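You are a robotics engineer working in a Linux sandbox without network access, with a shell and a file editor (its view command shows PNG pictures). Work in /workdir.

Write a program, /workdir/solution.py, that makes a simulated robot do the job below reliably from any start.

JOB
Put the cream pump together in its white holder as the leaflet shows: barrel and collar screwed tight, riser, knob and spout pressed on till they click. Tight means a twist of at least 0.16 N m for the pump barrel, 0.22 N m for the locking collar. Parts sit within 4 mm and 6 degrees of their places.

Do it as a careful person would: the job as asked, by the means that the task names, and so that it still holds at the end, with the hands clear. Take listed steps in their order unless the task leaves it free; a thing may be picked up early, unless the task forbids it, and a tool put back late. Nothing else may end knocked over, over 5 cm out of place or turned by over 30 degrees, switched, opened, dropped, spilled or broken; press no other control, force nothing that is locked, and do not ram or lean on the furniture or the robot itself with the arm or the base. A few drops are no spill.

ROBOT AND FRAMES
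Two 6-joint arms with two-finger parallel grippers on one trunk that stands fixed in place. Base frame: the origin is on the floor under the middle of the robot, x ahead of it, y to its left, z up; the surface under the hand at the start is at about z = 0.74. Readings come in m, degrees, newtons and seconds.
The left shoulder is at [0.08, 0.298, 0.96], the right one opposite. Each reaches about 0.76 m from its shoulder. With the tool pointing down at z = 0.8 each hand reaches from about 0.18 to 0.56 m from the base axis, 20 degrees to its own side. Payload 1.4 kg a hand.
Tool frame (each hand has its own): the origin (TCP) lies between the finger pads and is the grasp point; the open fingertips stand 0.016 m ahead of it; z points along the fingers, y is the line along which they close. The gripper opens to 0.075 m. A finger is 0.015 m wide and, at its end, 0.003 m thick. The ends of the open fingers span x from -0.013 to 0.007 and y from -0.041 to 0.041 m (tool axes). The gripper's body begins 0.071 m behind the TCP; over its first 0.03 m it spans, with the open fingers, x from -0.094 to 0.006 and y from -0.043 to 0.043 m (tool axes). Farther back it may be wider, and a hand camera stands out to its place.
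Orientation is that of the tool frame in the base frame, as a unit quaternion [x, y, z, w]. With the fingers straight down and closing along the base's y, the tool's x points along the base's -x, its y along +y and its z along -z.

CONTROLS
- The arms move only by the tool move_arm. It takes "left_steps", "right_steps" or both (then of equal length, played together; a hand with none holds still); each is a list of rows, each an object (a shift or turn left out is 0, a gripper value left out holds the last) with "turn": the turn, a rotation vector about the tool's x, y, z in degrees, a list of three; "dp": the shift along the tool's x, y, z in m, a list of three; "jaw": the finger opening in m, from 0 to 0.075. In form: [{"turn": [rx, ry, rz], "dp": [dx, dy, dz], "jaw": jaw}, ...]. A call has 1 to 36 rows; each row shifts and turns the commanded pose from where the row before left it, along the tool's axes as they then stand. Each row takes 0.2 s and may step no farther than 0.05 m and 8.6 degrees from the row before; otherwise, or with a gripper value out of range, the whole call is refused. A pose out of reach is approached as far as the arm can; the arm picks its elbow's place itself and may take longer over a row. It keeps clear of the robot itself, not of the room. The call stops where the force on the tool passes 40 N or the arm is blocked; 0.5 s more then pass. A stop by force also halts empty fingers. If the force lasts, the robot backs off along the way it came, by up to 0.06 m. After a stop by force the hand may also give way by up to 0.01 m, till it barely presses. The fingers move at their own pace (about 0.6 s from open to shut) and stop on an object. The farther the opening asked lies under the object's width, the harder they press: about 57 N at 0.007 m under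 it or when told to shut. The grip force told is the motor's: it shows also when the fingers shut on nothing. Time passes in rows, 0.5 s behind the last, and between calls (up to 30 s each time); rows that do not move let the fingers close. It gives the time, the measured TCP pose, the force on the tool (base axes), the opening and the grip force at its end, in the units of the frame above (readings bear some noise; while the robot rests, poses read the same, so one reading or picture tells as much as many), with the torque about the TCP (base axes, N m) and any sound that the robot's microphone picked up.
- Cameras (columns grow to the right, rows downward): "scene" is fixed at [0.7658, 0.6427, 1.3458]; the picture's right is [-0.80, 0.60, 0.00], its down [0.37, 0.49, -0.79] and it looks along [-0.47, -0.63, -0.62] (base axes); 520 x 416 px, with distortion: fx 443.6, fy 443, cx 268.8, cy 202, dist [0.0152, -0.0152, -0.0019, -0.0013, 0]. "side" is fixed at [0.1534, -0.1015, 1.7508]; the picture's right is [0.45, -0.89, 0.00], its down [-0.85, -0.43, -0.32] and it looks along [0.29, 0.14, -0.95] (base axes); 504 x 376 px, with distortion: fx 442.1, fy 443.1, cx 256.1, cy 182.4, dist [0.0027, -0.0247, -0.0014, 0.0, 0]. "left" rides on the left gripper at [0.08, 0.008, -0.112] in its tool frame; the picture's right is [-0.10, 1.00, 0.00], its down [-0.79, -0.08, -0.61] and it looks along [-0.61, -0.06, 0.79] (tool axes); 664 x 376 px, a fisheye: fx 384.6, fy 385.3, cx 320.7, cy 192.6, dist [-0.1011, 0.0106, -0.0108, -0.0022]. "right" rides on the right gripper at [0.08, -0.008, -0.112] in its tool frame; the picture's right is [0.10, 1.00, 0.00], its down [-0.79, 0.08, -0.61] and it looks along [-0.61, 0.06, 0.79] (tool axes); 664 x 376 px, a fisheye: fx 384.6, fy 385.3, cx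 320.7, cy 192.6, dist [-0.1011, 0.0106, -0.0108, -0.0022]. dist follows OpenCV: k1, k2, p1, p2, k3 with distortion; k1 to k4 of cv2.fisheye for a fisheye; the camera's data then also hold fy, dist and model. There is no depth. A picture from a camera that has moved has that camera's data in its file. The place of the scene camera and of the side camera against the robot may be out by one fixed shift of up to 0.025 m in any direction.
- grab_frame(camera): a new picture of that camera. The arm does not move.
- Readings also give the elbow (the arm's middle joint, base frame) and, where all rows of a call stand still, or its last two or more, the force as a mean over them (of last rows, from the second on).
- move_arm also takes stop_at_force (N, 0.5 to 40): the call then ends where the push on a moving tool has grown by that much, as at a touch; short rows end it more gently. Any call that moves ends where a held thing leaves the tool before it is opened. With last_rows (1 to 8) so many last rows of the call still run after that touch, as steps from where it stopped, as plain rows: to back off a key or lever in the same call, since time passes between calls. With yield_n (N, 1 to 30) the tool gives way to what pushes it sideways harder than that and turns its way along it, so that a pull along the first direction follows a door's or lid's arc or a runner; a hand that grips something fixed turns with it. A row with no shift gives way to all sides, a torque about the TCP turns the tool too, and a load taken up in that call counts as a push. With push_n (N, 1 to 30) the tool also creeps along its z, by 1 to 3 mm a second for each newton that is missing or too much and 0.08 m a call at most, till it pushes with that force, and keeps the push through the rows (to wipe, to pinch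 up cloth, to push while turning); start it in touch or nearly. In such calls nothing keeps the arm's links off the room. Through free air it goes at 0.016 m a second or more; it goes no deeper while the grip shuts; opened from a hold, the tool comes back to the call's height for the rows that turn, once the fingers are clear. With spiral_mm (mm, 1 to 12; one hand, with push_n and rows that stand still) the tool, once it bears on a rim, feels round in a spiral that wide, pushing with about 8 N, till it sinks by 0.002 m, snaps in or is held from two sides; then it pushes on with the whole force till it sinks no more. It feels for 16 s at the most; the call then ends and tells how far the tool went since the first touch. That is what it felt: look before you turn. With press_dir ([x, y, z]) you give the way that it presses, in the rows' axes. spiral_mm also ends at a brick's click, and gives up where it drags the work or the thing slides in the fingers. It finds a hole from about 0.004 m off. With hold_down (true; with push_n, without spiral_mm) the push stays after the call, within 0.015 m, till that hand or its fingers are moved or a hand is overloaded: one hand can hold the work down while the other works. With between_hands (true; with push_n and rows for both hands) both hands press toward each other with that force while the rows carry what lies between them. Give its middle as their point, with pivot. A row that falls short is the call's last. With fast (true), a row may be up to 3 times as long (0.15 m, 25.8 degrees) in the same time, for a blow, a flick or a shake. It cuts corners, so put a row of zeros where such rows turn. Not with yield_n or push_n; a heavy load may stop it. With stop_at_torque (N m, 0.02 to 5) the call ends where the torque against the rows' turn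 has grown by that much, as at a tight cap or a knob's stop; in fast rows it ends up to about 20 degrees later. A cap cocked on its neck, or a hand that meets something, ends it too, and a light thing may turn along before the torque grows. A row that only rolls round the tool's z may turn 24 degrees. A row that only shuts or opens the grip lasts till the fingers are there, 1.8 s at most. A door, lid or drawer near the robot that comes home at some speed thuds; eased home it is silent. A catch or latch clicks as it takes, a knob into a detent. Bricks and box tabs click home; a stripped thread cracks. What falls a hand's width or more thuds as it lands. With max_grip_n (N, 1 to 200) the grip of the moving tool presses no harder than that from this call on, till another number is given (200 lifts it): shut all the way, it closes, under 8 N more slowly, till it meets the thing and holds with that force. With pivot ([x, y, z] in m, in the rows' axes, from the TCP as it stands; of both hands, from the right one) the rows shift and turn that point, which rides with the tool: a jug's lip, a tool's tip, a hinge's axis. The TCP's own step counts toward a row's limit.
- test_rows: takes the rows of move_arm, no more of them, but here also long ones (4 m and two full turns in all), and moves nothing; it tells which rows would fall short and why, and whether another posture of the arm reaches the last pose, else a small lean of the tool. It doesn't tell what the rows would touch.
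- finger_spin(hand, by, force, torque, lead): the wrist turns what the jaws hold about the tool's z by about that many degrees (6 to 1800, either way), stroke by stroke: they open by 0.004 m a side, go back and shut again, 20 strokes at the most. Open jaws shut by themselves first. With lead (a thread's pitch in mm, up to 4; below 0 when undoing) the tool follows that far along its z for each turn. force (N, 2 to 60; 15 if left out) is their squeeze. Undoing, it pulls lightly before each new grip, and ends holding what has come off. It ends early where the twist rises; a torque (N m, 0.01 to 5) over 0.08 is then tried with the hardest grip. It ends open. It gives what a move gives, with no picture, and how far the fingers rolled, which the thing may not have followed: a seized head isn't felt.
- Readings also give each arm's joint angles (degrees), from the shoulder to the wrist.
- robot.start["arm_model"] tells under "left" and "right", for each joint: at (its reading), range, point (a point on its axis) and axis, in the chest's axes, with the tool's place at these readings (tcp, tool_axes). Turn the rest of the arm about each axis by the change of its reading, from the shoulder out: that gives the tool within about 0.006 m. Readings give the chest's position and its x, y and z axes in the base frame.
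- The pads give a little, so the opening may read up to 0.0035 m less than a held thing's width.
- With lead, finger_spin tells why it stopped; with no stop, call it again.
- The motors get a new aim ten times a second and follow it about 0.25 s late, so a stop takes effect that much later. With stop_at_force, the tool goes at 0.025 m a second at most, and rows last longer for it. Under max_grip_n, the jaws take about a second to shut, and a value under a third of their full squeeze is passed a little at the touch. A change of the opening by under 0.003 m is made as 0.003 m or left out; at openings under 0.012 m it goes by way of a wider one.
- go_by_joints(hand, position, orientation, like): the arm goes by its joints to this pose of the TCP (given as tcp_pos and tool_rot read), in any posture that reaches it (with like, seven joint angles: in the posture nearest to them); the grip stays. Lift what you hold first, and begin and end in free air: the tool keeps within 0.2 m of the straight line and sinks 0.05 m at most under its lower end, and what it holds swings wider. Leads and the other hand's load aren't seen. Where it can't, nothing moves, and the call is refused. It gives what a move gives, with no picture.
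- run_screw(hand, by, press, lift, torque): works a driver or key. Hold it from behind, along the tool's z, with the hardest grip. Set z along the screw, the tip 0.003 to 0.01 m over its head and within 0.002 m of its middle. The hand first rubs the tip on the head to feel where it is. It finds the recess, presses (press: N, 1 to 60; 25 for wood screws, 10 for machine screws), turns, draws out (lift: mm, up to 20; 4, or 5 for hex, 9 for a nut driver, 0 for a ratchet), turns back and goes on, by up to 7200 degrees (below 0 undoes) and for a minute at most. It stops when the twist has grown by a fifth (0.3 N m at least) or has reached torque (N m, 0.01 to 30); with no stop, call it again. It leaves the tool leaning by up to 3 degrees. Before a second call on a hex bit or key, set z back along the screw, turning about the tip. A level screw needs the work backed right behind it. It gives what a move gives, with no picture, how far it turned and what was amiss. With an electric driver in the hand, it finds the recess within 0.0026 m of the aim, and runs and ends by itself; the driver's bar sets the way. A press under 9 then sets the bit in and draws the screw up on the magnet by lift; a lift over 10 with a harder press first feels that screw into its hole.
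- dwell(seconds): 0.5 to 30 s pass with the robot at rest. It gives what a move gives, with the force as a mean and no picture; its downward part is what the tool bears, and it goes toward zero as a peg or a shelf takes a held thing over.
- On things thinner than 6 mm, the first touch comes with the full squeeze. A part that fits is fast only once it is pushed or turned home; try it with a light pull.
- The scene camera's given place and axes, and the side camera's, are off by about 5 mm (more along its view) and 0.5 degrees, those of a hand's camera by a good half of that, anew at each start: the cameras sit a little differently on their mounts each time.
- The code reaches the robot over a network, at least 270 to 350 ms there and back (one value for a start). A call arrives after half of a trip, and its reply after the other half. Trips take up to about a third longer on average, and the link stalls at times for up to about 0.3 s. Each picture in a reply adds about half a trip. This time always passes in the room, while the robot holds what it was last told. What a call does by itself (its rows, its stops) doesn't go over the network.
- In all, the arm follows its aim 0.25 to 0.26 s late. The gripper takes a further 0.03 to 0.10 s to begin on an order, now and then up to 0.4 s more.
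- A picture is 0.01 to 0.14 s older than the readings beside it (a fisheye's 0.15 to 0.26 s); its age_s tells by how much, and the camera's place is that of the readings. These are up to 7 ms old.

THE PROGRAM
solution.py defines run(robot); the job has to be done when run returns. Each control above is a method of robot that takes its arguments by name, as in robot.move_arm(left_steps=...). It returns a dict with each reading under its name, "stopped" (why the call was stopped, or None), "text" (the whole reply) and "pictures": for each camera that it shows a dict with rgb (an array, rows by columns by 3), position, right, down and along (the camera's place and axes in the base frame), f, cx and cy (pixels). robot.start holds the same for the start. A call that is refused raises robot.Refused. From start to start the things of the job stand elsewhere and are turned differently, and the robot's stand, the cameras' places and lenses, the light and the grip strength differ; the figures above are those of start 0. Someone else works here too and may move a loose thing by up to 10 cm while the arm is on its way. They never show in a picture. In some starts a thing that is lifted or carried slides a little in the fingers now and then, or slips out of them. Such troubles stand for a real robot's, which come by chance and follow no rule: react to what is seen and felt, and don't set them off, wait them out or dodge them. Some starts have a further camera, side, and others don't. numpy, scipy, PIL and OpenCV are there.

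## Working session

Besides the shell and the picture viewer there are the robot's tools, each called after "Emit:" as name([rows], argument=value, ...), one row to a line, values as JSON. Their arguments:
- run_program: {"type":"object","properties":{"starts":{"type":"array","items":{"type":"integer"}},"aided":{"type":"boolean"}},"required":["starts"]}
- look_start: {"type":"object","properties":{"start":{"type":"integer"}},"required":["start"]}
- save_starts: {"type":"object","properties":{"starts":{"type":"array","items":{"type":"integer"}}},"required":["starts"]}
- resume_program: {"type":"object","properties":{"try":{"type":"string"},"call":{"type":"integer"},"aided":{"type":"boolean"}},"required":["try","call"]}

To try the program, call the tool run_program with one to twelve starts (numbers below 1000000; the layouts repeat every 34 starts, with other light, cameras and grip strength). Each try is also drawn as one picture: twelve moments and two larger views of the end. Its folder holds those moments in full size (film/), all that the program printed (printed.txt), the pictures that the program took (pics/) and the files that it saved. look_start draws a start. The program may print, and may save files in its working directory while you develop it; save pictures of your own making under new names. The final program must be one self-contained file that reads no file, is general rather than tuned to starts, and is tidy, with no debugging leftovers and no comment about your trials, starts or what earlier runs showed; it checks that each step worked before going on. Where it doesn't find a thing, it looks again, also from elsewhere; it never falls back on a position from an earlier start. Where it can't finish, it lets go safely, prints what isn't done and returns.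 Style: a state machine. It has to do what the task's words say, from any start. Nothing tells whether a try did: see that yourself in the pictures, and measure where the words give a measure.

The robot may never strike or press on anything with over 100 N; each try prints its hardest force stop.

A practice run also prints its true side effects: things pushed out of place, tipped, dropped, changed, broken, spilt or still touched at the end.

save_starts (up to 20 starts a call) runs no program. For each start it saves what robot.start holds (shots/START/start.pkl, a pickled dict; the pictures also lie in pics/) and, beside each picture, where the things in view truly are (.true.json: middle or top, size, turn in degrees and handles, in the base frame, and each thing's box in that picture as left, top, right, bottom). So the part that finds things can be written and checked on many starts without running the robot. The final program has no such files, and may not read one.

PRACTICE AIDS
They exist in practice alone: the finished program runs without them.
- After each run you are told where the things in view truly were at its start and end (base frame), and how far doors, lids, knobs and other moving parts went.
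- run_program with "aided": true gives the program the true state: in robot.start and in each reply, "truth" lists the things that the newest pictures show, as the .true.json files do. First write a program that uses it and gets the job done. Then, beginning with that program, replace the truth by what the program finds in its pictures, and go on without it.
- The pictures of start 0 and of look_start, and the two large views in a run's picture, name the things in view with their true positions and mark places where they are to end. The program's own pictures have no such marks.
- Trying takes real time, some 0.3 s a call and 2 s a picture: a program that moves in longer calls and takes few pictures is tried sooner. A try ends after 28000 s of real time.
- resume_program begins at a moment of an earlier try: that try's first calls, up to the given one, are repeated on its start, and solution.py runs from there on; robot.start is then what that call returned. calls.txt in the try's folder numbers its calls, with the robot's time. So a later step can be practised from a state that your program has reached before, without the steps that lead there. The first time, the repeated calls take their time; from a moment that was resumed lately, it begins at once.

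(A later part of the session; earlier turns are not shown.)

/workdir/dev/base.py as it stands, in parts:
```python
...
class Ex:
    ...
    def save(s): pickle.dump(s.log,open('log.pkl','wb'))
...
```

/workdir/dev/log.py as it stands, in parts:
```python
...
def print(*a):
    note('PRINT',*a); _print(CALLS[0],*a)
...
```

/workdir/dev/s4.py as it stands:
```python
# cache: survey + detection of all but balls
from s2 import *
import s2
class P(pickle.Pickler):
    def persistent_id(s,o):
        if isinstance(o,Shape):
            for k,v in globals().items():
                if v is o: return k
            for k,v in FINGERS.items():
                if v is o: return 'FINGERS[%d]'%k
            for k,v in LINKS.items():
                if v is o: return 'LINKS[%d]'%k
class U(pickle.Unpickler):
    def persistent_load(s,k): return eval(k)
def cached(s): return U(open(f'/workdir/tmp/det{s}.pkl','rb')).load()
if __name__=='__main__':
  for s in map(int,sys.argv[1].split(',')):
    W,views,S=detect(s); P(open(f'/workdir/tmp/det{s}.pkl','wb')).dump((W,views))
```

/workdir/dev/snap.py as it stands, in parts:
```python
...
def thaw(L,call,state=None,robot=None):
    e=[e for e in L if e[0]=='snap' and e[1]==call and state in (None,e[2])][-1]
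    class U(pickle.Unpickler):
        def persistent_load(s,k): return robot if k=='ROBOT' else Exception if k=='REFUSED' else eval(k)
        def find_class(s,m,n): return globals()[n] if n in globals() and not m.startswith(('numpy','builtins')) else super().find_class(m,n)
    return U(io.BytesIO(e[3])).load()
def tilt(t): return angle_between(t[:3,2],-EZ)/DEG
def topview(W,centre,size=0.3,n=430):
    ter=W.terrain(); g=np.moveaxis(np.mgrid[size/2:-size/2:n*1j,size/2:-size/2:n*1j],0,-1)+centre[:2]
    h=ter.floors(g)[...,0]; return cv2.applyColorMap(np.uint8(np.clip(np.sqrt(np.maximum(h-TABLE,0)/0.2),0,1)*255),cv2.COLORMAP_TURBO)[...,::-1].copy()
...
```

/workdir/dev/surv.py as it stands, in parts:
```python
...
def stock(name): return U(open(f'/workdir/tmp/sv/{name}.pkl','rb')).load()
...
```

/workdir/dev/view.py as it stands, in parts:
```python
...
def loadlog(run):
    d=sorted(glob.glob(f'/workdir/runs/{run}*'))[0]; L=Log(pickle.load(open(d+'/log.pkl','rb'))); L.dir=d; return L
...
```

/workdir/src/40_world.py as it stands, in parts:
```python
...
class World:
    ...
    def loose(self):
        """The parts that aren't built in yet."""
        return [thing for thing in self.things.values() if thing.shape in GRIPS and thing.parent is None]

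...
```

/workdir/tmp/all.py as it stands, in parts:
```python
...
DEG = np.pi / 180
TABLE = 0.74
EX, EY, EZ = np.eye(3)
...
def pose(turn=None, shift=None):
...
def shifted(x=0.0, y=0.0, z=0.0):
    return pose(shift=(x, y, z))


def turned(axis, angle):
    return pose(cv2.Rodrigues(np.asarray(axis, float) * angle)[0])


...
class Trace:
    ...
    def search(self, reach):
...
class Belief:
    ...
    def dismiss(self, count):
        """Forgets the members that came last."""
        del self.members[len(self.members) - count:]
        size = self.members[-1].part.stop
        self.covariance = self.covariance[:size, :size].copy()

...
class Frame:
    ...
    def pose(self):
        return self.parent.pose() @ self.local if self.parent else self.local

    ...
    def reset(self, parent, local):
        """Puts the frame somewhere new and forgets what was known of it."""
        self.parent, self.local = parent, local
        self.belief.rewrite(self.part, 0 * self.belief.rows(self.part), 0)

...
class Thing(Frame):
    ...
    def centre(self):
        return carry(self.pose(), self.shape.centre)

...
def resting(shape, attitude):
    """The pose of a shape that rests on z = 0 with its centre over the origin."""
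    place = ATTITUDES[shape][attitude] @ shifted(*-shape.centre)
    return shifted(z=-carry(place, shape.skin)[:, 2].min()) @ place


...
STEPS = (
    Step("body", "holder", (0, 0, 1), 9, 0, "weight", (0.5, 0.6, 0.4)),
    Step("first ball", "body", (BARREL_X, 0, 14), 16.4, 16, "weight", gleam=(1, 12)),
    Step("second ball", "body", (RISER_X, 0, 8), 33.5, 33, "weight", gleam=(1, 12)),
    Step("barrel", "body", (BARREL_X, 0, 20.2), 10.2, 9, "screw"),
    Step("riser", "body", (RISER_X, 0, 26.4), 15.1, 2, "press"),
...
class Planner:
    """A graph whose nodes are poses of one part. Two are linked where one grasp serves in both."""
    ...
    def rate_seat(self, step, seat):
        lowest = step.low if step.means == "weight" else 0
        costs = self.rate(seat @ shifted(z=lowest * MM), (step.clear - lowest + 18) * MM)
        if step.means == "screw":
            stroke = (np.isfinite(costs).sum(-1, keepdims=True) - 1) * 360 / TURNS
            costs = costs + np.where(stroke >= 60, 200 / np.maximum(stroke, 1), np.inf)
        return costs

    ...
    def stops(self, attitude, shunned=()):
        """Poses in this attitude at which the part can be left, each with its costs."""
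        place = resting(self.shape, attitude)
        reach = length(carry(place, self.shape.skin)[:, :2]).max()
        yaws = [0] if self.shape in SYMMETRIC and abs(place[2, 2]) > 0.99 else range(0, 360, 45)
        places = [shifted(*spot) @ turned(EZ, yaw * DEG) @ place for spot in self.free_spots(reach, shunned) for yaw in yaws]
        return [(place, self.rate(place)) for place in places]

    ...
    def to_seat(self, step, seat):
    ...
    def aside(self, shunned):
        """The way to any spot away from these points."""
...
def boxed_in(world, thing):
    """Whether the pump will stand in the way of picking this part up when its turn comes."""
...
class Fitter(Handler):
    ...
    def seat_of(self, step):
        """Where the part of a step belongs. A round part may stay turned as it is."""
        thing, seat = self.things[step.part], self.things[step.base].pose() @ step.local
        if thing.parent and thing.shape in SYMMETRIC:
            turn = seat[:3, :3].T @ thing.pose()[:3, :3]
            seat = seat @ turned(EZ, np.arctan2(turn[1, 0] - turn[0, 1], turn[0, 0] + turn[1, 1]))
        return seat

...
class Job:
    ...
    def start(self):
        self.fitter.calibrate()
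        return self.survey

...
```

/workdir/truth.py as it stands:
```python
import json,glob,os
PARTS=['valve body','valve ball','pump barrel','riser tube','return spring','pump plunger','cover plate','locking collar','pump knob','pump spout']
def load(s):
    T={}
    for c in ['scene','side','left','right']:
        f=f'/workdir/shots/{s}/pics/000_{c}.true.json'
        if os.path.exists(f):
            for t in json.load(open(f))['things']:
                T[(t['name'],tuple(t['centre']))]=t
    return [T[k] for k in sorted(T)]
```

View /workdir/runs/034_start59/film.png

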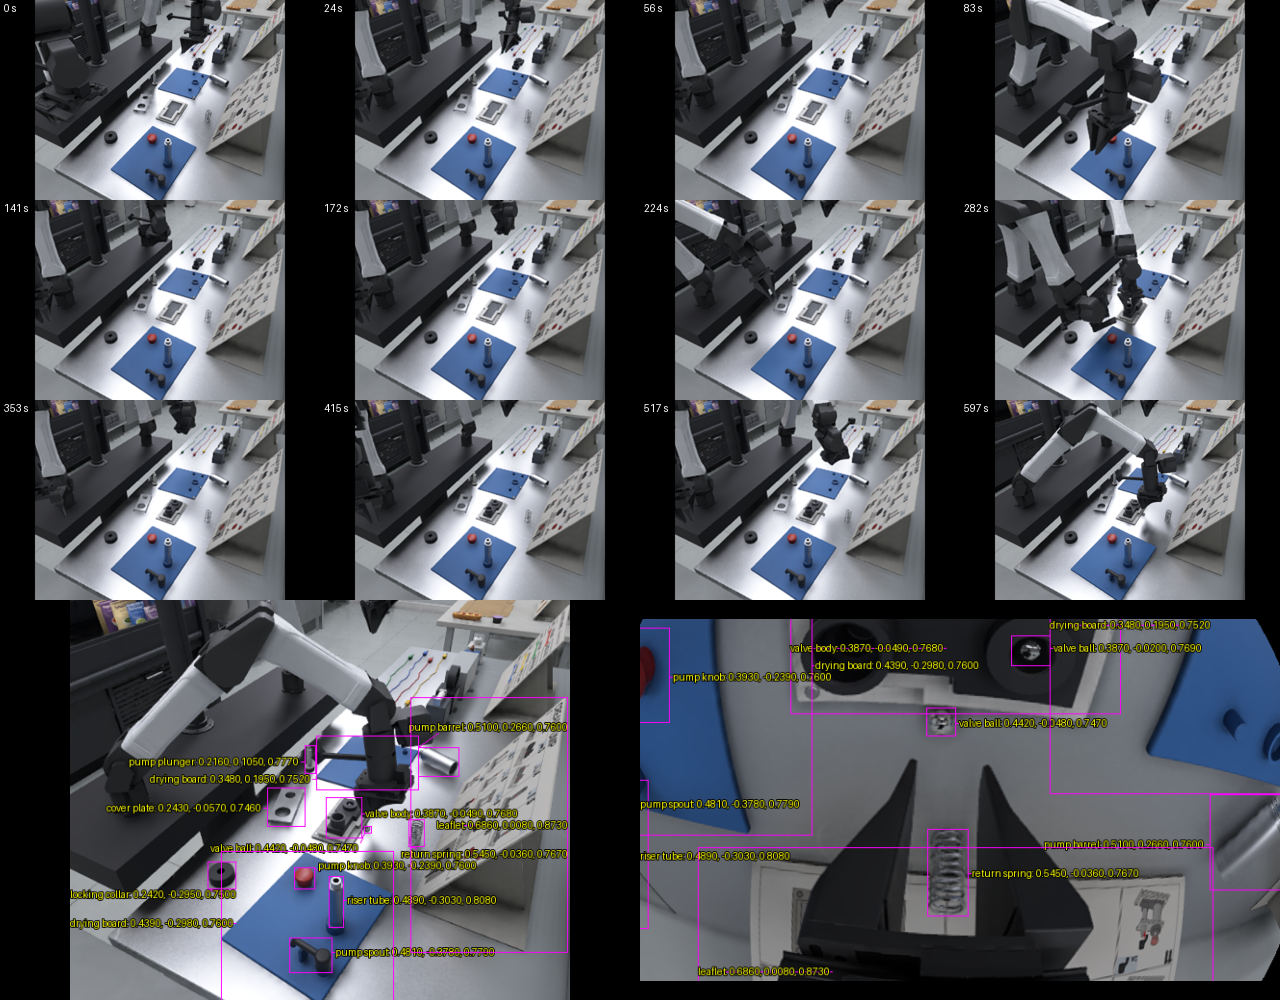

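```bash
cd /workdir/dev; cat snap.py | cut -c1-200; cat p1.py | cut -c1-200; dmesg 2>/dev/null | tail -n 5; cat /sys/fs/cgroup/memory.events 2>/dev/null; cat /sys/fs/cgroup/memory.max /sys/fs/cgroup/memory.peak 2>/dev/null; cat tq.py | cut -c1-200
```

```text
from view import *
import io
def thaw(L,call,state=None,robot=None):
    e=[e for e in L if e[0]=='snap' and e[1]==call and state in (None,e[2])][-1]
    class U(pickle.Unpickler):
        def persistent_load(s,k): return robot if k=='ROBOT' else Exception if k=='REFUSED' else eval(k)
        def find_class(s,m,n): return globals()[n] if n in globals() and not m.startswith(('numpy','builtins')) else super().find_class(m,n)
    return U(io.BytesIO(e[3])).load()
def tilt(t): return angle_between(t[:3,2],-EZ)/DEG
def topview(W,centre,size=0.3,n=430):
    ter=W.terrain(); g=np.moveaxis(np.mgrid[size/2:-size/2:n*1j,size/2:-size/2:n*1j],0,-1)+centre[:2]
    h=ter.floors(g)[...,0]; return cv2.applyColorMap(np.uint8(np.clip(np.sqrt(np.maximum(h-TABLE,0)/0.2),0,1)*255),cv2.COLORMAP_TURBO)[...,::-1].copy()
def at_call(W,L,n):
    r=[e for e in L if e[0]=='call' and e[1]<=n and e[2]=='move_arm'][-1][4]
    for name,h in W.hands.items(): h.arrive(pose(Rotation.from_quat(r[name+'_tool_rot']).as_matrix(),r[name+'_tcp_pos']),r[name+'_finger_gap'])
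"offline plan of all steps on cached worlds"
from s4 import *
def tilt(t): return angle_between(t[:3,2],-EZ)/DEG
def plan_all(W):
    T=W.things; out=[]
    for h in W.hands.values(): h.arrive(h.nominal.forward(np.array([10*h.side,-12,108,66,0,0])*DEG),0.075)
    for step in STEPS:
        o=step.part[:4]
        for leg in range(6):
            try: th,c=choose_carry(W,step,T[step.base].pose()@step.local)
            except Setback as e: P=Planner(W,T[step.part]); o+=' NONE(%s %d,%d)'%(e,np.isfinite(P.start).sum(),np.isfinite(P.rate_seat(step,T[step.base].pose()@step.local)).sum()); break
            o+=' %s%s%.1f:%.0f>%.0f'%('' if th.name==step.part else '['+th.name+']',c.hand.name[0],c.cost,tilt(th.pose()@c.grasp.tool),tilt(c.goal@c.grasp.tool))
            if c.to_seat: break
            th.reset(None,c.goal)
        T[step.part].reset(T[step.base],step.local); out.append(o)
    return ' | '.join(out)
if __name__=='__main__':
  for s in map(int,sys.argv[1].split(',')):
    W,views=cached(s); W.belief.dismiss(len(views)); t0=time.time(); r=plan_all(W); print(s,'%.0fs'%(time.time()-t0),r)
"tq.py RUN from to : torque trace"
from view import *
for run,a,b in [x.split(':') for x in sys.argv[1:]]:
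    L=loadlog(run); C={e[1]:e for e in L if e[0]=='call'}; print(run); out=[]; last=None
    for e in L:
        if e[0]=='torque' and int(a)<=e[1]<=int(b):
            c=C[e[1]]; n='left' if 'left_steps' in c[3] else 'right'; r=c[4]
            out.append(('\n %d| '%e[1] if last!=e[1]-1 else '')+'%.2f/%.0f/%.0f'%(e[2],r[n+'_tcp_pos'][2]*1e3%100,r[n+'_force'][2])); last=e[1]
    print(' '.join(out))
```

```bash
cd /workdir/runs; grep -n -A32 "== plan collar" 034_start55/notes.txt | cut -c1-170 | head -n 60; sed -n 1,20p 034_start53/notes.txt | cut -c1-120
```

```text
251:496 == plan collar t=867 cpu=118
252-496   plan collar [ 253. -218.  750.] t1 y-84 | right cost 2.3 at [ 0.  0. 12.] tilt 1>0 seat
253-496 == fetch collar t=867 cpu=118
254-499     look r collar 0.64/54 collar [ 253. -218.  750.] t1 y-84
255-501     look r collar 0.56/76 collar [ 253. -218.  749.] t0 y-84
256-503     look r collar 0.50/80 collar [ 253. -218.  749.] t0 y-84
257-505   < grip strain [-0.6 -0.1 -0.4] F [2. 1. 0.] gap 47.8 off [ 0.   0.1  0.3 -0.5  0.3  0.2]
258-507     look r collar 0.56/73 [173.3 -46.9  -1.9  -1.7   0.1  20. ]
259-507 == insert collar t=888 cpu=120
260-509     look r collar 0.58/72 [173.4 -46.9  -2.8  -1.7   0.2  20. ]
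261-510     look r barrel 0.66/27 collar 0.58/72 [  -0.9   -0.1 -135.3   -3.2    3.1  156.7]
262-511   < watch left True
263-512     look l barrel 0.61/44 collar 0.56/19 [   1.7    2.5 -135.2   -1.9    3.2  158.2]
264-516     look r barrel 0.47/35 collar 0.51/75 [   5.3   -1.9 -135.2   -0.    -0.   141.1]
265-517     look l barrel 0.64/38 collar 0.58/22 [   0.1   -0.9 -135.4   -1.4   -0.1  143.3]
266-519     look r barrel 0.49/31 collar 0.52/75 [   4.7   -1.7 -135.4   -0.5   -0.1  141.6]
267-520     look l barrel 0.63/39 collar 0.58/22 [  -0.3   -0.8 -135.5   -1.7   -0.2  142.9]
268-524     look r barrel 0.49/31 collar 0.55/73 [  -1.5   -0.6 -135.4   -0.7   -0.2  143.9]
269-525     look l barrel 0.62/39 collar 0.58/22 [  -1.6   -0.6 -135.4   -0.8   -0.2  144.3]
270-527   < align None [-0.4  0.  -0.   0.1  0.3 56.5] strain [-0.1 -0.1  0. ] F [7. 2. 0.] gap 47.8
271-527   < offer None [-0.4  0.  -0.   0.1  0.3 56.5] strain [-0.1 -0.1  0. ] F [7. 2. 0.] gap 47.8
272-539   < lower True [-0.5 -0.3 -0.   0.5  0.4 10.1] strain [-0.6  0.4  3.2] F [3. 1. 6.] gap 47.8
273-539 == fasten collar t=936 cpu=123
274-638   < screw None [-0.1  0.1  0.   0.2 -2.3  5.6] strain [-2.  -0.7  3.6] F [2. 3. 6.] gap 47.0
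275-638 == check collar t=1099 cpu=123
276-643   < watch right True
277-644     look r barrel 0.44/2 collar 0.62/50 [-0.3 -1.   0.   0.2 -0.2 91.1]
278-645   < watch right True
279-646     look r barrel 0.80/18 collar 0.71/30 [-0.8  0.2  0.   0.3  0.1 90.7]
280-647   < watch right True
281-648     look r barrel 0.70/10 collar 0.71/41 [-1.2 -1.2 -0.  -0.2 -0.1 90.5]
282-648   < measure True [-1.2 -1.2 -0.  -0.2 -0.1  2.9] strain [ 0.5 -0.4 -0.3] F [0. 0. 2.] gap 75.0
283-648 == advance collar t=1122 cpu=127
0 == start body t=0 cpu=1
4 == survey body t=4 cpu=1
44      holder [494.   1. 749.] t0 y-90
44      left board [454. 246. 744.] t0 y-90
44      right board [ 450. -238.  744.] t0 y-91
44      leaflet [ 773. -209.  873.] t1 y-97
44      body [341. 347. 766.] t7 y8
44      first ball [455.  91. 747.] t0 y0
44      second ball UNKNOWN
44      barrel [356. 241. 768.] t90 y-38
44      riser [ 499. -239.  811.] t1 y-91
44      spring [503. 416. 767.] t0 y0
44      plunger [640. 277. 778.] t0 y0
44      cover [613.   3. 747.] t1 y93
44      collar [ 602. -230.  751.] t0 y-0
44      knob [ 294. -332.  750.] t0 y-0
44      spout [ 499. -314.  779.] t1 y-91
81      holder [494.   1. 749.] t0 y-90
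81      left board [454. 246. 744.] t0 y-90
81      right board [ 450. -238.  744.] t0 y-91
```

```bash
cd /workdir/dev; python tq.py 034_start55:539:638 034_start54:500:900 2>&1 | cut -c1-330 | tail -n 34; grep -h "< screw\|< measure" ../runs/034_start{49,50,51,52,54,55,57}/notes.txt | grep -A1 screw | grep -v "^--" | cut -c1-110
```

```text
034_start55

 546| 0.05/81/4 0.08/81/3 0.06/80/5 0.09/80/3 0.11/80/4 0.07/80/7 0.09/81/7 0.05/81/8 0.07/81/8 0.07/82/8 
 560| 0.07/80/3 0.08/79/7 0.09/78/4 0.12/78/3 0.07/78/7 0.12/78/7 0.04/79/8 0.04/79/5 0.09/80/8 0.10/80/9 
 575| 0.11/78/8 0.10/78/4 0.05/78/8 0.02/77/8 0.08/77/4 0.05/78/8 0.03/78/8 0.12/78/5 0.07/79/8 0.08/79/9 
 589| 0.10/77/6 0.07/77/5 0.10/76/7 0.12/76/6 0.13/76/5 0.11/76/9 0.11/76/5 0.11/77/6 0.13/78/8 0.06/78/7 
 603| 0.09/75/4 0.11/75/3 0.10/74/5 0.07/74/7 0.06/74/8 0.06/74/5 0.08/74/4 0.04/75/5 0.08/76/8 0.12/76/7 
 617| 0.15/74/3 0.30/74/4 0.24/74/5 0.35/74/6 0.36/74/7 0.42/73/6 0.43/73/6 0.51/73/7 0.41/73/5 0.38/73/7 0.34/73/8 0.33/73/8 0.33/73/9 0.30/73/7 0.34/73/9 0.42/73/4 0.49/73/4 0.44/73/4 0.43/73/4 0.51/73/6 0.54/73/6 0.55/73/6
034_start54

 518| 0.10/85/7 0.09/83/5 0.12/82/5 
 526| 0.09/85/9 0.08/83/6 0.04/82/7 0.04/81/9 0.08/80/7 
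 537| 0.14/87/13 0.11/86/12 0.06/84/11 0.08/83/9 0.14/82/9 
 548| 0.09/82/6 0.07/80/4 0.09/79/6 0.12/79/4 0.09/78/7 
 559| 0.12/85/12 0.12/84/10 0.27/82/10 0.09/81/10 0.11/81/11 0.06/81/11 0.05/81/9 0.11/79/9 
 573| 0.11/80/3 0.10/79/2 0.13/78/1 0.12/77/-0 0.09/76/2 
 584| 0.13/85/12 0.14/83/10 0.08/82/9 0.08/80/12 0.15/80/10 
 595| 0.13/78/6 0.11/77/4 0.06/76/3 0.06/75/3 0.04/75/8 
 606| 0.13/83/11 0.09/81/13 0.13/80/10 1.13/79/10 
 628| 0.08/81/10 0.13/81/6 0.13/81/7 0.11/81/6 0.11/81/7 0.02/81/7 0.06/81/8 0.09/80/9 
 641| 0.10/81/10 0.07/81/10 0.10/80/7 0.10/80/7 0.13/80/9 0.12/80/7 0.10/80/8 0.10/80/5 0.05/80/9 0.12/80/8 0.11/79/7 0.10/79/7 0.10/80/7 0.11/79/5 
 660| 0.10/78/9 0.08/78/5 0.06/78/6 0.11/78/4 0.06/78/7 0.13/78/5 0.11/78/9 0.13/78/6 0.06/78/5 0.61/78/4
423   < screw None [-1.1 -2.1 -0.   7.7 -1.5  8.8] strain [3.5 2.5 5.9] F [ 0. -7.  2.] gap 39.4
429   < measure True [ 0.3  2.3 -0.  -1.2  0.1  0.9] strain [-0.4  0.6  0.3] F [-1. -1.  2.] gap 74.9
762   < screw None [ 0.8 -0.5 -0.  -2.2  2.  -0.1] strain [-3.  -0.9  4. ] F [ 3. -2. 13.] gap 46.8
768   < measure True [-0.6  0.3  0.  -0.2  0.2  0.9] strain [ 0.1 -0.1  0.5] F [-0. -1.  2.] gap 74.6
298   < screw None [-0.2 -0.7 -0.   6.2 -2.6  1. ] strain [-1.  -0.   3.9] F [ 6. -3.  6.] gap 40.5
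304   < measure True [-0.3 -0.1 -0.   0.2 -0.2  1.2] strain [ 0.6 -0.8  0. ] F [-1.  0.  2.] gap 75.0
722   < screw None [ 0.5 -0.  -0.  -1.5 -1.   1. ] strain [ 0.4 -1.7  5.3] F [ 6.  2. 10.] gap 46.9
728   < measure True [-0.3 -0.7  0.  -0.2 -0.1  1.7] strain [ 0.3 -0.1 -0.1] F [0. 0. 2.] gap 75.0
285   < screw None [ 0.8 -1.2  0.   5.  -1.3  2.8] strain [2.1 1.2 3.8] F [ 0. -7.  3.] gap 40.5
291   < measure True [-0.1 -0.5 -0.   0.2  0.2  0.2] strain [-0.5  0.1  0.9] F [0. 1. 3.] gap 75.1
667   < screw None [-0.1 -0.5 -0.  -0.9  2.3  3.1] strain [-3.1  1.2  3.7] F [ 2. -1.  7.] gap 46.6
673   < measure True [-0.8 -0.7  0.  -0.2 -0.   1.5] strain [-1.1  0.3  0.8] F [1. 0. 2.] gap 74.5
290   < screw None [ 0.1 -0.3  0.   1.5  3.1  4.9] strain [-2.4  1.5  5.2] F [ 1. -2. 11.] gap 40.3
296   < measure True [-0.1 -0.1  0.   0.   0.5  0.5] strain [-0.4 -0.4  0.8] F [0. 1. 2.] gap 75.0
645   < screw None [-0.4 -1.2  0.   7.  -1.8 -0.5] strain [1.1 3.8 3.7] F [-5. -5.  4.] gap 46.5
651   < measure True [-0.7 -0.  -0.  -0.1  0.3  0.6] strain [ 0.5 -0.2 -0. ] F [4. 7. 0.] gap 74.5
285   < screw None [ 0.7 -0.5  0.  -1.   1.8 -0.4] strain [-2.  -0.7  4.1] F [-6.  2.  2.] gap 39.4
291   < measure True [ 0.6 -0.3  0.   0.6  1.   0.3] strain [-0.  -0.2  0.5] F [0. 1. 3.] gap 74.9
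609   < screw None [-0.5  0.   0.   6.6  1.9 -8.5] strain [ 2.8 -6.9  6.9] F [-2. -4. 10.] gap 46.4
619   < measure True [-0.9 -0.5 -0.   0.   0.1  5.1] strain [ 0.5 -0.3 -0.4] F [-0. -1.  3.] gap 74.9
669   < screw None [ 0.1 -0.5  0.   0.3  1.8  0.7] strain [ 0.8 -0.8  3.8] F [-4. -3.  4.] gap 48.0
675   < measure True [-1.2 -1.4  0.  -0.2  0.1  0.9] strain [-0.4 -0.3  0.4] F [-0.  0.  2.] gap 74.9
320   < screw None [-0.   0.2 -0.  -0.5 -2.1 -0.6] strain [ 0.7 -1.4  3.3] F [-3. -2.  7.] gap 39.2
326   < measure True [-0.  -0.   0.  -0.   0.6  1.4] strain [ 0.6 -0.7  0.2] F [ 0. -1.  2.] gap 75.0
638   < screw None [-0.1  0.1  0.   0.2 -2.3  5.6] strain [-2.  -0.7  3.6] F [2. 3. 6.] gap 47.0
648   < measure True [-1.2 -1.2 -0.  -0.2 -0.1  2.9] strain [ 0.5 -0.4 -0.3] F [0. 0. 2.] gap 75.0
394   < screw None [-1.9 -3.6  0.   9.6  0.2  8.9] strain [4.5 0.1 6.3] F [ 0. -6.  1.] gap 39.2
400   < measure True [ 0.2  0.7  0.  -0.5  0.1 -0.5] strain [-0.1  0.7  0.7] F [ 0. -1.  2.] gap 75.2
777   < screw None [ 0.1  0.9  0.  -0.3  0.7  3.3] strain [-2.2  1.   3.4] F [-2. -3. 12.] gap 46.4
783   < measure True [-0.9  0.4  0.  -0.2  0.2  1.4] strain [ 0.1 -0.4  0.8] F [-2. -2.  0.] gap 74.4
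```

```bash
cd /workdir/dev; cat > tq2.py <<'E'
"tq2.py RUNS : last torques of each screwing, with total turns"
from view import *
for run in sys.argv[1:]:
    L=loadlog(run); cur=[]; part=''
    for e in L:
        if e[0]=='note' and e[2].startswith('== fasten'): part=e[2].split()[2]; cur=[]
        if e[0]=='torque': cur.append(e[2])
        if e[0]=='note' and '< screw' in e[2]:
            i=max([k for k,t in enumerate(cur) if t<0.16]+[0]); i=max(0,min(i,len(cur)-3)-1)
            print(run[-2:],part,len(cur),' '.join('%.2f'%t for t in cur[i:]))
E
python tq2.py 033_start{34,35,40,44} 034_start{49,50,51,52,53,54,55,57} | sort -k2,2 -s | cut -c1-260
```

```text
34 barrel 70 0.13 0.16 0.20 0.37 0.37 0.56
35 barrel 72 0.11 0.14 0.31 0.33 0.37 0.38 0.39 1.22
40 barrel 74 0.05 0.05 0.24 0.23 0.28 0.32 0.34 0.36 0.36 0.72
44 barrel 75 0.53 0.41 0.10 0.72
49 barrel 72 0.08 0.07 0.21 0.37 0.37 0.23 0.18 0.73
50 barrel 71 0.09 0.08 0.21 0.39 0.36 0.33 0.46 0.60
51 barrel 73 0.09 0.10 0.23 0.28 0.29 0.34 0.36 0.40 0.36 0.72
52 barrel 73 0.11 0.14 0.27 0.30 0.31 0.33 0.33 0.42 0.71
53 barrel 75 0.12 0.13 0.24 0.22 0.30 0.30 0.23 0.36 0.41 0.39 0.46 0.88
54 barrel 73 0.14 0.07 0.24 0.33 0.33 0.40 0.39 0.36 0.79
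55 barrel 76 0.10 0.08 0.24 0.28 0.34 0.36 0.33 0.38 0.33 0.25 0.32 0.60
57 barrel 76 0.15 0.13 0.45 1.01
34 collar 79 0.17 0.10 0.21 0.64
35 collar 71 0.13 0.10 0.42 0.38 0.64
40 collar 69 0.07 0.09 0.09 0.69
44 collar 73 0.15 0.12 0.19 0.50 0.44 0.47 0.34 0.63
49 collar 69 0.10 0.16 0.16 0.86
50 collar 69 0.08 0.10 0.11 0.98
51 collar 69 0.08 0.10 0.13 0.93
52 collar 72 0.14 0.11 0.19 0.53 0.43 0.47 0.97
54 collar 45 0.13 0.09 0.13 1.13
54 collar 32 0.11 0.13 0.06 0.61
55 collar 72 0.12 0.15 0.30 0.24 0.35 0.36 0.42 0.43 0.51 0.41 0.38 0.34 0.33 0.33 0.30 0.34 0.42 0.49 0.44 0.43 0.51 0.54 0.55
57 collar 100 0.09 0.12 0.17 0.29 0.27 0.32 0.35 0.32 0.36 0.40 0.47 0.43 0.49 0.42 0.47 0.56
```

```bash
cd /workdir/dev; cat > b9.py <<'E'
from snap import *
L=loadlog('034_start53')
print([ (e[1],e[2]) for e in L if e[0]=='snap' and e[2]=='plan'])
for call in (81,414,537):
    try: J=thaw(L,call,'plan')
    except IndexError: continue
    W=J.world; c=W.things['cover']; P=Planner(W,c); s=P.start
    print(call,J.step.part,'start min %.1f n=%d'%(s.min(),np.isfinite(s).sum()),'boxed',boxed_in(W,c))
    for h in range(2):
        for k in np.argsort(s[h,:,0])[:3]:
            g=P.grasps[k]; print('   ',h,g.point*1e3,'tilt %.0f'%tilt(c.pose()@g.tool),'%.1f'%s[h,k,0])
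    step=STEPS[7]; 
    if call==537:
        r=P.rate_seat(step,J.fitter.seat_of(step)); print('seat n',np.isfinite(r).sum(),r.min()); print(P.to_seat(step,J.fitter.seat_of(step)).cost, P.aside([W.things['holder'].centre()]))
        print(len(P.stops(0)))
        Image.fromarray(topview(W,c.centre(),0.5)).save('../tmp/a.png')
E
python b9.py
```

```text
[(81, 'plan'), (166, 'plan'), (205, 'plan'), (236, 'plan'), (269, 'plan'), (414, 'plan'), (457, 'plan'), (500, 'plan'), (537, 'plan'), (575, 'plan'), (612, 'plan'), (650, 'plan')]
81 body start min inf n=0 boxed False
    0 [3. 0. 8.] tilt 170 inf
    0 [3. 0. 8.] tilt 170 inf
    0 [3. 0. 8.] tilt 160 inf
    1 [3. 0. 8.] tilt 170 inf
    1 [3. 0. 8.] tilt 170 inf
    1 [3. 0. 8.] tilt 160 inf
414 riser start min inf n=0 boxed False
    0 [3. 0. 8.] tilt 170 inf
    0 [3. 0. 8.] tilt 170 inf
    0 [3. 0. 8.] tilt 160 inf
    1 [3. 0. 8.] tilt 170 inf
    1 [3. 0. 8.] tilt 170 inf
    1 [3. 0. 8.] tilt 160 inf
537 cover start min inf n=0 boxed False
    0 [3. 0. 8.] tilt 170 inf
    0 [3. 0. 8.] tilt 170 inf
    0 [3. 0. 8.] tilt 160 inf
    1 [3. 0. 8.] tilt 170 inf
    1 [3. 0. 8.] tilt 170 inf
    1 [3. 0. 8.] tilt 160 inf
seat n 112 1.3635154429901533
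inf None
64Traceback (most recent call last):
  File "/workdir/dev/b9.py", line 16, in <module>
    Image.fromarray(topview(W,c.centre(),0.5)).save('../tmp/a.png')
    ^^^^^
NameError: name 'Image' is not defined
```

```bash
cd /workdir/dev; cat truth.py | cut -c1-200; python -c "
from truth import *
import json
t=load(7)
t=t if isinstance(t,list) else t
print(type(t)); 
for x in (t if isinstance(t,list) else t.values()): print(str(x)[:330])
" | head -n 22; cat surv.py | cut -c1-200; cat view.py | head -n 20 | cut -c1-200
```

```text
<class 'list'>
{'name': 'cover plate', 'centre': [0.42, -0.252, 0.754], 'size': [0.12, 0.056, 0.013], 'yaw': -46.0, 'tilt': 0, 'foot_top_z': [0.748, 0.761], 'box': [438, 145, 525, 221]}
{'name': 'drying board', 'centre': [0.455, 0.145, 0.752], 'size': [0.24, 0.2, 0.024], 'yaw': -91.0, 'tilt': 0, 'foot_top_z': [0.74, 0.764], 'box': [569, 168, 669, 271]}
{'name': 'drying board', 'centre': [0.485, -0.331, 0.76], 'size': [0.24, 0.2, 0.039], 'yaw': -102.0, 'tilt': 0, 'foot_top_z': [0.74, 0.779], 'box': [295, 125, 508, 275]}
{'name': 'green plug', 'centre': [0.3, 0.458, 0.747], 'size': [0.014, 0.014, 0.068], 'yaw': -90.0, 'tilt': 90, 'foot_top_z': [0.74, 0.754], 'box': [693, 177, 695, 184]}
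{'name': 'locking collar', 'centre': [0.607, -0.124, 0.75], 'size': [0.049, 0.049, 0.02], 'yaw': 81.0, 'tilt': 0, 'foot_top_z': [0.74, 0.76]}
{'name': 'pump barrel', 'centre': [0.347, -0.099, 0.76], 'size': [0.041, 0.041, 0.101], 'yaw': 24.0, 'tilt': 90, 'foot_top_z': [0.74, 0.781], 'box': [567, 120, 604, 198]}
{'name': 'pump knob', 'centre': [0.523, -0.274, 0.76], 'size': [0.036, 0.036, 0.024], 'yaw': -89.0, 'tilt': 0, 'foot_top_z': [0.748, 0.772]}
{'name': 'pump plunger', 'centre': [0.391, 0.314, 0.777], 'size': [0.026, 0.026, 0.075], 'yaw': 126.0, 'tilt': 0, 'foot_top_z': [0.74, 0.815], 'box': [665, 198, 682, 230]}
{'name': 'pump spout', 'centre': [0.519, -0.415, 0.779], 'size': [0.025, 0.074, 0.028], 'yaw': -102.0, 'tilt': 1, 'foot_top_z': [0.764, 0.794], 'box': [324, 227, 353, 275]}
{'name': 'red plug', 'centre': [0.384, 0.458, 0.747], 'size': [0.014, 0.014, 0.068], 'yaw': -90.0, 'tilt': 90, 'foot_top_z': [0.74, 0.754], 'box': [682, 203, 689, 212]}
{'name': 'return spring', 'centre': [0.321, 0.056, 0.752], 'size': [0.024, 0.024, 0.055], 'yaw': -91.0, 'tilt': 90, 'foot_top_z': [0.735, 0.769], 'box': [627, 140, 651, 180]}
{'name': 'riser tube', 'centre': [0.534, -0.342, 0.808], 'size': [0.022, 0.022, 0.121], 'yaw': -102.0, 'tilt': 0, 'foot_top_z': [0.748, 0.869], 'box': [382, 249, 410, 323]}
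{'name': 'valve ball', 'centre': [0.393, 0.19, 0.755], 'size': [0.014, 0.014, 0.014], 'yaw': 60.0, 'tilt': 0, 'foot_top_z': [0.748, 0.762], 'box': [650, 200, 654, 208]}
{'name': 'valve ball', 'centre': [0.411, 0.109, 0.755], 'size': [0.014, 0.014, 0.014], 'yaw': -117.0, 'tilt': 0, 'foot_top_z': [0.748, 0.762], 'box': [629, 203, 635, 211]}
{'name': 'valve body', 'centre': [0.298, 0.166, 0.76], 'size': [0.11, 0.052, 0.041], 'yaw': 93.0, 'tilt': 0, 'foot_top_z': [0.74, 0.781], 'box': [646, 139, 681, 180]}
"surv.py cache RUN.. : replay first surveys -> tmp/sv/*.pkl (world + kept views, before take_stock) ; replay(L,call)"
from snap import *
from s4 import P,U
def replay_log(L,call=4):
    job=thaw(L,call,'survey'); W=job.world; views=[]
    end=next(e[1] for e in L if e[0]=='note' and e[1]>call and e[2].startswith('     holder'))
    for e in L:
        if e[0]=='call' and call<e[1]<=end:
            if e[2]=='move_arm': at_call(W,[e],e[1])
            else:
                h=W.hands[e[3]['camera']]; h.arrive(camera_pose(e[4]['pictures'][h.name])@inverse(h.mount),h.gap); p=picture_at(L,e[1]); p.gap=h.gap; views.append(View(W,h,p).keep())
    return W,views
def stock(name): return U(open(f'/workdir/tmp/sv/{name}.pkl','rb')).load()
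NAMES=lambda:[os.path.basename(f)[:-4] for f in sorted(glob.glob('/workdir/tmp/sv/*.pkl'))]
def truth_in(W,s):
    "true centres mapped into the belief's frame"
    T=named(load(s%34)); ns=[n for n in T if 'ball' not in n and 'board' not in n and W.things[n].known and length(W.things[n].centre()[:2]-T[n]['centre'][:2])<0.02]
    A=np.array([[*T[n]['centre'][:2],1] for n in ns]); B=np.array([W.things[n].centre()[:2] for n in ns])
    c=A[:,:2].mean(0); R=np.linalg.lstsq(np.vstack([np.c_[A[:,:2]-c,A[:,2]],np.diag([.15,.15,0])]),np.vstack([B-A[:,:2],np.zeros((3,2))]),rcond=None)[0]
    return {n:np.r_[t['centre'][:2]+np.r_[t['centre'][:2]-c,1]@R,t['centre'][2]] for n,t in T.items()}
if __name__=='__main__':
    import s1
    os.makedirs('/workdir/tmp/sv',exist_ok=True); SEARCH_ORDER=SEARCH_ORDER[:-2]; import lib; lib.SEARCH_ORDER=SEARCH_ORDER
    for d in [d for a in sys.argv[1:] for d in sorted(glob.glob(f'/workdir/runs/{a}'))]:
        name=os.path.basename(d); s=int(name.split('start')[1])
        W,views=s1.replay(s) if name.startswith('030') else replay_log(loadlog(name+'/../'+name))
        take_stock(W,views); P(open(f'/workdir/tmp/sv/{name}.pkl','wb')).dump((W,views)); print(name,len(views),flush=True)
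"view.py RUN call[,call..] [thing|-] [size]: overlays of logged fits (red=before, green/magenta=after)"
from lib import *
class Log(list): pass
def loadlog(run):
    d=sorted(glob.glob(f'/workdir/runs/{run}*'))[0]; L=Log(pickle.load(open(d+'/log.pkl','rb'))); L.dir=d; return L
def picture_at(L,n):
    G=[e for e in L if e[0]=='call' and 'pictures' in e[4]]; k=next(k for k,e in enumerate(G) if e[1]>=n); cam,p=next(iter(G[k][4]['pictures'].items()))
    F=sorted(glob.glob(L.dir+'/pics/*.png'),key=lambda f:int(os.path.basename(f).split('_')[0]))[-len(G):]; assert F[k].endswith(cam+'.png')
    return Picture({**p,'rgb':cv2.imread(F[k])[...,::-1].copy()},None)
def draw(L,n,focus=None,size=None,px=480,plain=False):
    n=next(e[1] for e in L if e[0]=='call' and e[1]>=n and 'pictures' in e[4]); p=picture_at(L,n); F=[e for e in L if e[0]=='fit' and e[1]==n]
    lab=f'{n} '+' '.join(f'{e[3][:6]}:{e[6]:.2f}' for e in F)
    if not F: return p.rgb,lab
    hand=inverse(F[0][8])@F[0][10]; scr=[(PALM,hand)]+[(FINGERS[s],hand@shifted(y=s*F[0][9]/2)) for s in (-1,1)]
    e=next((e for e in F if e[3]==focus),F[-1]); sh=SHAPES[e[3]]
    if focus=='-':
        im=cv2.resize(p.rgb,None,fx=1.4,fy=1.4,interpolation=cv2.INTER_CUBIC)
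        for e in F:
            o=seen_outline(p,SHAPES[e[3]],e[5],scr)
            for u in (p.project(carry(e[5],o.points))+.5)*1.4-.5: cv2.circle(im,tuple((u*16).astype(int)),12,(0,255,0) if e[6]>0.4 else (255,0,0),-1,cv2.LINE_AA,4)cat: truth.py: No such file or directory
```

```bash
cd /workdir/dev; cat > l1.py <<'E'
from lib import *
from truth import load
TN={'valve body':'body','pump barrel':'barrel','riser tube':'riser','return spring':'spring','pump plunger':'plunger','cover plate':'cover','locking collar':'collar','pump knob':'knob','pump spout':'spout','valve ball':'ball'}
R={}
for s in range(34):
    for t in load(s):
        if t['name'] in TN:
            x,y=t['centre'][:2]; R.setdefault(TN[t['name']],[]).append((round(np.hypot(x-.06,abs(y)-.3),3),s,x,y,t['yaw'],t['tilt']))
for n,v in R.items():
    v.sort(reverse=True); print(n,'xmin %.2f'%min(e[2] for e in v),' '.join('%d:%.2f(%.2f,%.2f,y%.0f,t%.0f)'%(e[1],e[0],*e[2:]) for e in v[:4]))
print(sorted({t['name'] for t in load(0)}))
E
python l1.py; ls ../tmp/sv | tr '\n' ' '
```

```text
cover xmin 0.23 19:0.62(0.60,0.00,y93,t0) 10:0.54(0.60,-0.34,y-178,t0) 14:0.51(0.56,-0.23,y-68,t0) 9:0.51(0.55,-0.44,y6,t9)
collar xmin 0.20 0:0.61(0.60,0.01,y-3,t0) 12:0.58(0.64,-0.33,y34,t0) 7:0.57(0.61,-0.12,y81,t0) 18:0.55(0.60,-0.34,y168,t0)
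barrel xmin 0.21 22:0.62(0.63,0.05,y-28,t90) 9:0.56(0.56,-0.04,y-179,t90) 18:0.53(0.56,0.14,y120,t90) 14:0.52(0.57,0.19,y81,t90)
knob xmin 0.21 28:0.63(0.68,-0.17,y-44,t0) 29:0.61(0.62,-0.07,y-82,t0) 22:0.59(0.65,-0.34,y-17,t0) 26:0.58(0.64,-0.34,y2,t0)
plunger xmin 0.20 1:0.60(0.66,0.21,y141,t0) 0:0.59(0.62,0.13,y12,t0) 12:0.58(0.64,0.39,y-135,t0) 13:0.58(0.64,0.37,y-137,t0)
spout xmin 0.33 13:0.49(0.55,-0.38,y-90,t1) 7:0.47(0.52,-0.41,y-102,t1) 29:0.47(0.52,-0.36,y-94,t1) 20:0.46(0.49,-0.47,y-88,t1)
spring xmin 0.21 13:0.62(0.64,-0.07,y147,t0) 28:0.59(0.57,-0.02,y4,t0) 12:0.56(0.57,0.07,y-87,t0) 6:0.56(0.58,-0.10,y-95,t0)
riser xmin 0.34 13:0.49(0.55,-0.30,y-90,t0) 7:0.48(0.53,-0.34,y-102,t0) 29:0.47(0.53,-0.29,y-94,t0) 22:0.45(0.50,-0.20,y-90,t0)
ball xmin 0.21 17:0.64(0.63,0.01,y-29,t138) 29:0.58(0.63,0.19,y-168,t0) 33:0.57(0.55,0.01,y125,t0) 6:0.54(0.52,-0.01,y58,t0)
body xmin 0.21 3:0.64(0.70,0.37,y70,t0) 26:0.61(0.67,0.30,y84,t0) 22:0.58(0.62,0.43,y-37,t0) 28:0.56(0.59,0.48,y8,t0)
['cover plate', 'drying board', 'green plug', 'locking collar', 'pump barrel', 'pump knob', 'pump plunger', 'pump spout', 'red plug', 'return spring', 'riser tube', 'valve ball', 'valve body', 'yellow price ticket']
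030_start1.pkl 030_start10.pkl 030_start11.pkl 030_start14.pkl 030_start18.pkl 030_start21.pkl 030_start24.pkl 030_start3.pkl 030_start31.pkl 030_start5.pkl 030_start7.pkl 030_start8.pkl 031_start0.pkl 031_start1.pkl 031_start2.pkl 031_start3.pkl 031_start4.pkl 031_start6.pkl 032_start34.pkl 032_start35.pkl 032_start36.pkl 032_start37.pkl 032_start38.pkl 032_start40.pkl 032_start41.pkl 032_start43.pkl 032_start44.pkl 032_start46.pkl 032_start47.pkl 032_start48.pkl 033_start34.pkl 033_start35.pkl 033_start36.pkl 033_start37.pkl 033_start38.pkl 033_start40.pkl 033_start41.pkl 033_start44.pkl 033_start46.pkl 033_start47.pkl 
```

```bash
cd /workdir/dev; cat ed.py | head -n 30 | cut -c1-160; cat > l2.py <<'E'
"random far placements: which can be gripped"
from surv import *
W,views=stock('033_start34'); W.belief.dismiss(len(views))
for t in W.loose(): t.known=False
for n in ('left board','right board'): W.things[n].known=False
W.things['holder'].reset(None,shifted(0.45,0,0.748)@turned(EZ,-90*DEG))
W.things['leaflet'].reset(None,shifted(0.85,0,0.74)@turned(EZ,-90*DEG))
rng=np.random.default_rng(0)
for name,att in [('cover',0),('barrel',1),('plunger',1),('spring',1),('body',0),('collar',0),('first ball',0),('riser',1),('spout',1)]:
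    if len(sys.argv)>1 and name not in sys.argv: continue
    t=W.things[name]; t.known=True; out=[]
    for r in (0.56,0.59,0.62,0.65):
        row=''
        for yaw in range(0,180,15):
            x=0.06+np.sqrt(r*r-0.2**2)
            t.reset(None,shifted(x,0.1,TABLE)@turned(EZ,yaw*DEG)@resting(t.shape,att))
            c=Planner(W,t).start.min(); row+='-' if c==np.inf else str(min(int(c),9))
        out.append(row)
    t.known=False; print('%-10s'%name,' '.join(out),flush=True)
E
time python l2.py
```

```text
def sub(p,*pairs):
    p='/workdir/'+p; s=open(p).read()
    for a,b in pairs:
        assert a in s,(p,a[:60]); s=s.replace(a,b)
    open(p,'w').write(s)
def cut(p,a,b,new):
    "replace from marker a up to (not including) marker b (None = end)"
    p='/workdir/'+p; s=open(p).read(); i=s.index(a); j=s.index(b,i+1) if b else len(s); open(p,'w').write(s[:i]+new+s[j:])
cover      11223-221111 1224---22111 223----42222 23------4222
barrel     001111100000 011122110000 112235321100 1124---21111
plunger    111222211111 112233321111 12335-432111 1235---53222
spring     111111110000 111322211111 1233--331111 2357---43211
body       111110000000 111111111000 111111111111 221111111111
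collar     000000000000 111111111111 111111111111 222222222222
first ball 111111111111 111111111111 111111111111 222222222222
riser      111122110000 111323211100 1234--421111 2357---53111
spout      ------------ ------------ ------------ ------------
real	0m29.686s
user	0m25.993s
sys	0m3.668s
```

```bash
cd /workdir/runs; python - <<'E'
import glob,re,numpy as np
rows={}
for f in sorted(glob.glob('03[34]_*/notes.txt')):
    part=None; cur=None
    for l in open(f):
        w=l.split()
        if w[1:3]==['==','insert']: part=' '.join(w[3:-2])
        m=re.search(r'([<>]) (offer|peck|feel|lower) \w* ?\[(.*?)\]',l)
        if not m: continue
        v=np.array(m[3].split(),float)
        if m[2]=='offer': cur=[f[9:11],v,int(w[0]),[]]
        elif m[1]=='>' : cur[3].append(v)
        elif m[2]=='lower': rows.setdefault(part,[]).append((cur[0],cur[1],cur[3],v,int(w[0])-cur[2],'True' in l))
for p,R in rows.items():
    print(p,len(R),'searched',sum(bool(r[2]) for r in R),'fail',sum(not r[5] for r in R),'| after offer xy %.1f'%np.mean([np.hypot(*r[1][3:5]) for r in R]),'z sd %.1f'%np.std([r[1][5] for r in R]),'| at contact xy',' '.join('%.1f@%.0f'%(np.hypot(*r[2][0][3:5]),r[2][0][5]) for r in R if r[2]),'| end xy %.1f'%np.mean([np.hypot(*r[3][3:5]) for r in R]),'calls',sorted(r[4] for r in R)[-4:])
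E
```

```text
body 30 searched 13 fail 8 | after offer xy 1.0 z sd 1.3 | at contact xy 1.1@3 1.5@6 1.0@3 1.7@5 1.1@11 2.9@8 1.0@7 4.9@9 1.3@9 0.9@7 0.2@6 0.5@11 0.8@11 | end xy 2.1 calls [10, 11, 12, 14]
first ball 19 searched 0 fail 0 | after offer xy 0.5 z sd 0.7 | at contact xy  | end xy 0.8 calls [2, 2, 2, 2]
second ball 18 searched 0 fail 0 | after offer xy 0.5 z sd 1.2 | at contact xy  | end xy 0.8 calls [2, 2, 2, 3]
barrel 17 searched 0 fail 0 | after offer xy 0.6 z sd 0.7 | at contact xy  | end xy 1.4 calls [2, 2, 2, 2]
riser 16 searched 0 fail 0 | after offer xy 0.7 z sd 0.9 | at contact xy  | end xy 0.6 calls [5, 5, 6, 6]
spring 15 searched 3 fail 0 | after offer xy 0.5 z sd 0.6 | at contact xy 1.0@87 0.4@87 0.4@81 | end xy 1.2 calls [11, 18, 21, 23]
plunger 12 searched 1 fail 0 | after offer xy 0.7 z sd 0.7 | at contact xy 0.4@8 | end xy 1.0 calls [9, 9, 10, 21]
cover 11 searched 6 fail 0 | after offer xy 0.5 z sd 0.9 | at contact xy 1.0@42 1.3@31 0.6@30 0.7@30 1.7@26 1.2@14 | end xy 1.0 calls [28, 29, 31, 40]
collar 11 searched 6 fail 0 | after offer xy 0.4 z sd 0.6 | at contact xy 0.4@50 2.1@12 0.9@40 1.6@22 2.3@12 0.6@40 | end xy 0.7 calls [21, 23, 26, 46]
knob 13 searched 3 fail 2 | after offer xy 0.5 z sd 0.4 | at contact xy 1.3@8 1.5@9 1.7@9 | end xy 1.1 calls [4, 21, 40, 45]
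spout 11 searched 7 fail 0 | after offer xy 0.6 z sd 0.5 | at contact xy 1.6@10 0.2@10 0.6@11 1.9@11 0.9@11 1.0@12 2.1@11 | end xy 0.7 calls [15, 15, 15, 16]
```

```bash
cd /workdir/runs; python - <<'E'
import glob,re,numpy as np
rows={}; hold={}
for f in sorted(glob.glob('03[34]_*/notes.txt')):
    looks=[]; st=None
    for l in open(f):
        w=l.split()
        if w[1]=='==': st=w[2]; looks=[] if st!='insert' else looks; first=True; continue
        m=re.search(r'look \w ([a-z ]+) ([\d.]+)/(\d+)',l)
        if m and st=='fetch': looks.append((m[1],float(m[2]),int(m[3])))
        if '< grip' in l and st=='fetch': rows.setdefault(looks[-1][0],[]).append([x[1] for x in looks[-2:]]); looks=[]
        if 'NOT SEEN' in l: print(f[4:11],w[0],st,'not seen',prev.split()[3:6],end='; ')
        prev=l
print()
for p,R in rows.items():
    R=np.array([r for r in R if len(r)==2]); print(p,len(R),np.sort(R[:,0])[:6],np.sort(R[:,1])[:6],'med',np.median(R,0))
E
```

```text
start34 732 insert not seen ['spout', '0.40/76', '[138.6']; start35 146 fetch not seen ['body', '0.40/110', '[145.6']; start35 205 fetch not seen ['second', 'ball', '0.28/12']; start36 105 fetch not seen ['second', 'ball', '0.30/11']; start36 399 fetch not seen ['plunger', '0.09/71', 'plunger']; start36 401 fetch not seen ['plunger', '0.16/98', 'plunger']; start37 57 shift not seen ['first', 'ball', '0.41/9']; start37 138 fetch not seen ['first', 'ball', '0.30/12']; start37 167 fetch not seen ['second', 'ball', '0.39/10']; start38 104 fetch not seen ['second', 'ball', '0.37/6']; start38 303 fetch not seen ['riser', '0.09/57', 'riser']; start38 305 fetch not seen ['riser', '0.22/79', 'riser']; start38 408 regrip not seen ['riser', '0.27/59', 'riser']; start38 410 regrip not seen ['riser', '0.24/76', 'riser']; start38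 451 fetch not seen ['riser', '0.20/62', 'riser']; start40 174 shift not seen ['barrel', '0.08/119', 'barrel']; start40 176 fetch not seen ['barrel', '0.15/78', 'barrel']; start40 178 fetch not seen ['barrel', '0.13/94', 'barrel']; start41 46 fetch not seen ['body', '0.05/57', 'body']; start41 48 fetch not seen ['body', '0.08/139', 'body']; start41 193 fetch not seen ['second', 'ball', '0.00/0']; start41 195 fetch not seen ['second', 'ball', '0.41/12']; start41 236 fetch not seen ['second', 'ball', '0.34/11']; start41 238 fetch not seen ['second', 'ball', '0.20/13']; start44 877 insert not seen ['spout', '0.40/75', '[144.5']; start47 46 fetch not seen ['body', '0.10/86', 'body']; start47 48 fetch not seen ['body', '0.09/131', 'body']; Traceback (most recent call last):
  File "<stdin>", line 7, in <module>
IndexError: list index out of range
```

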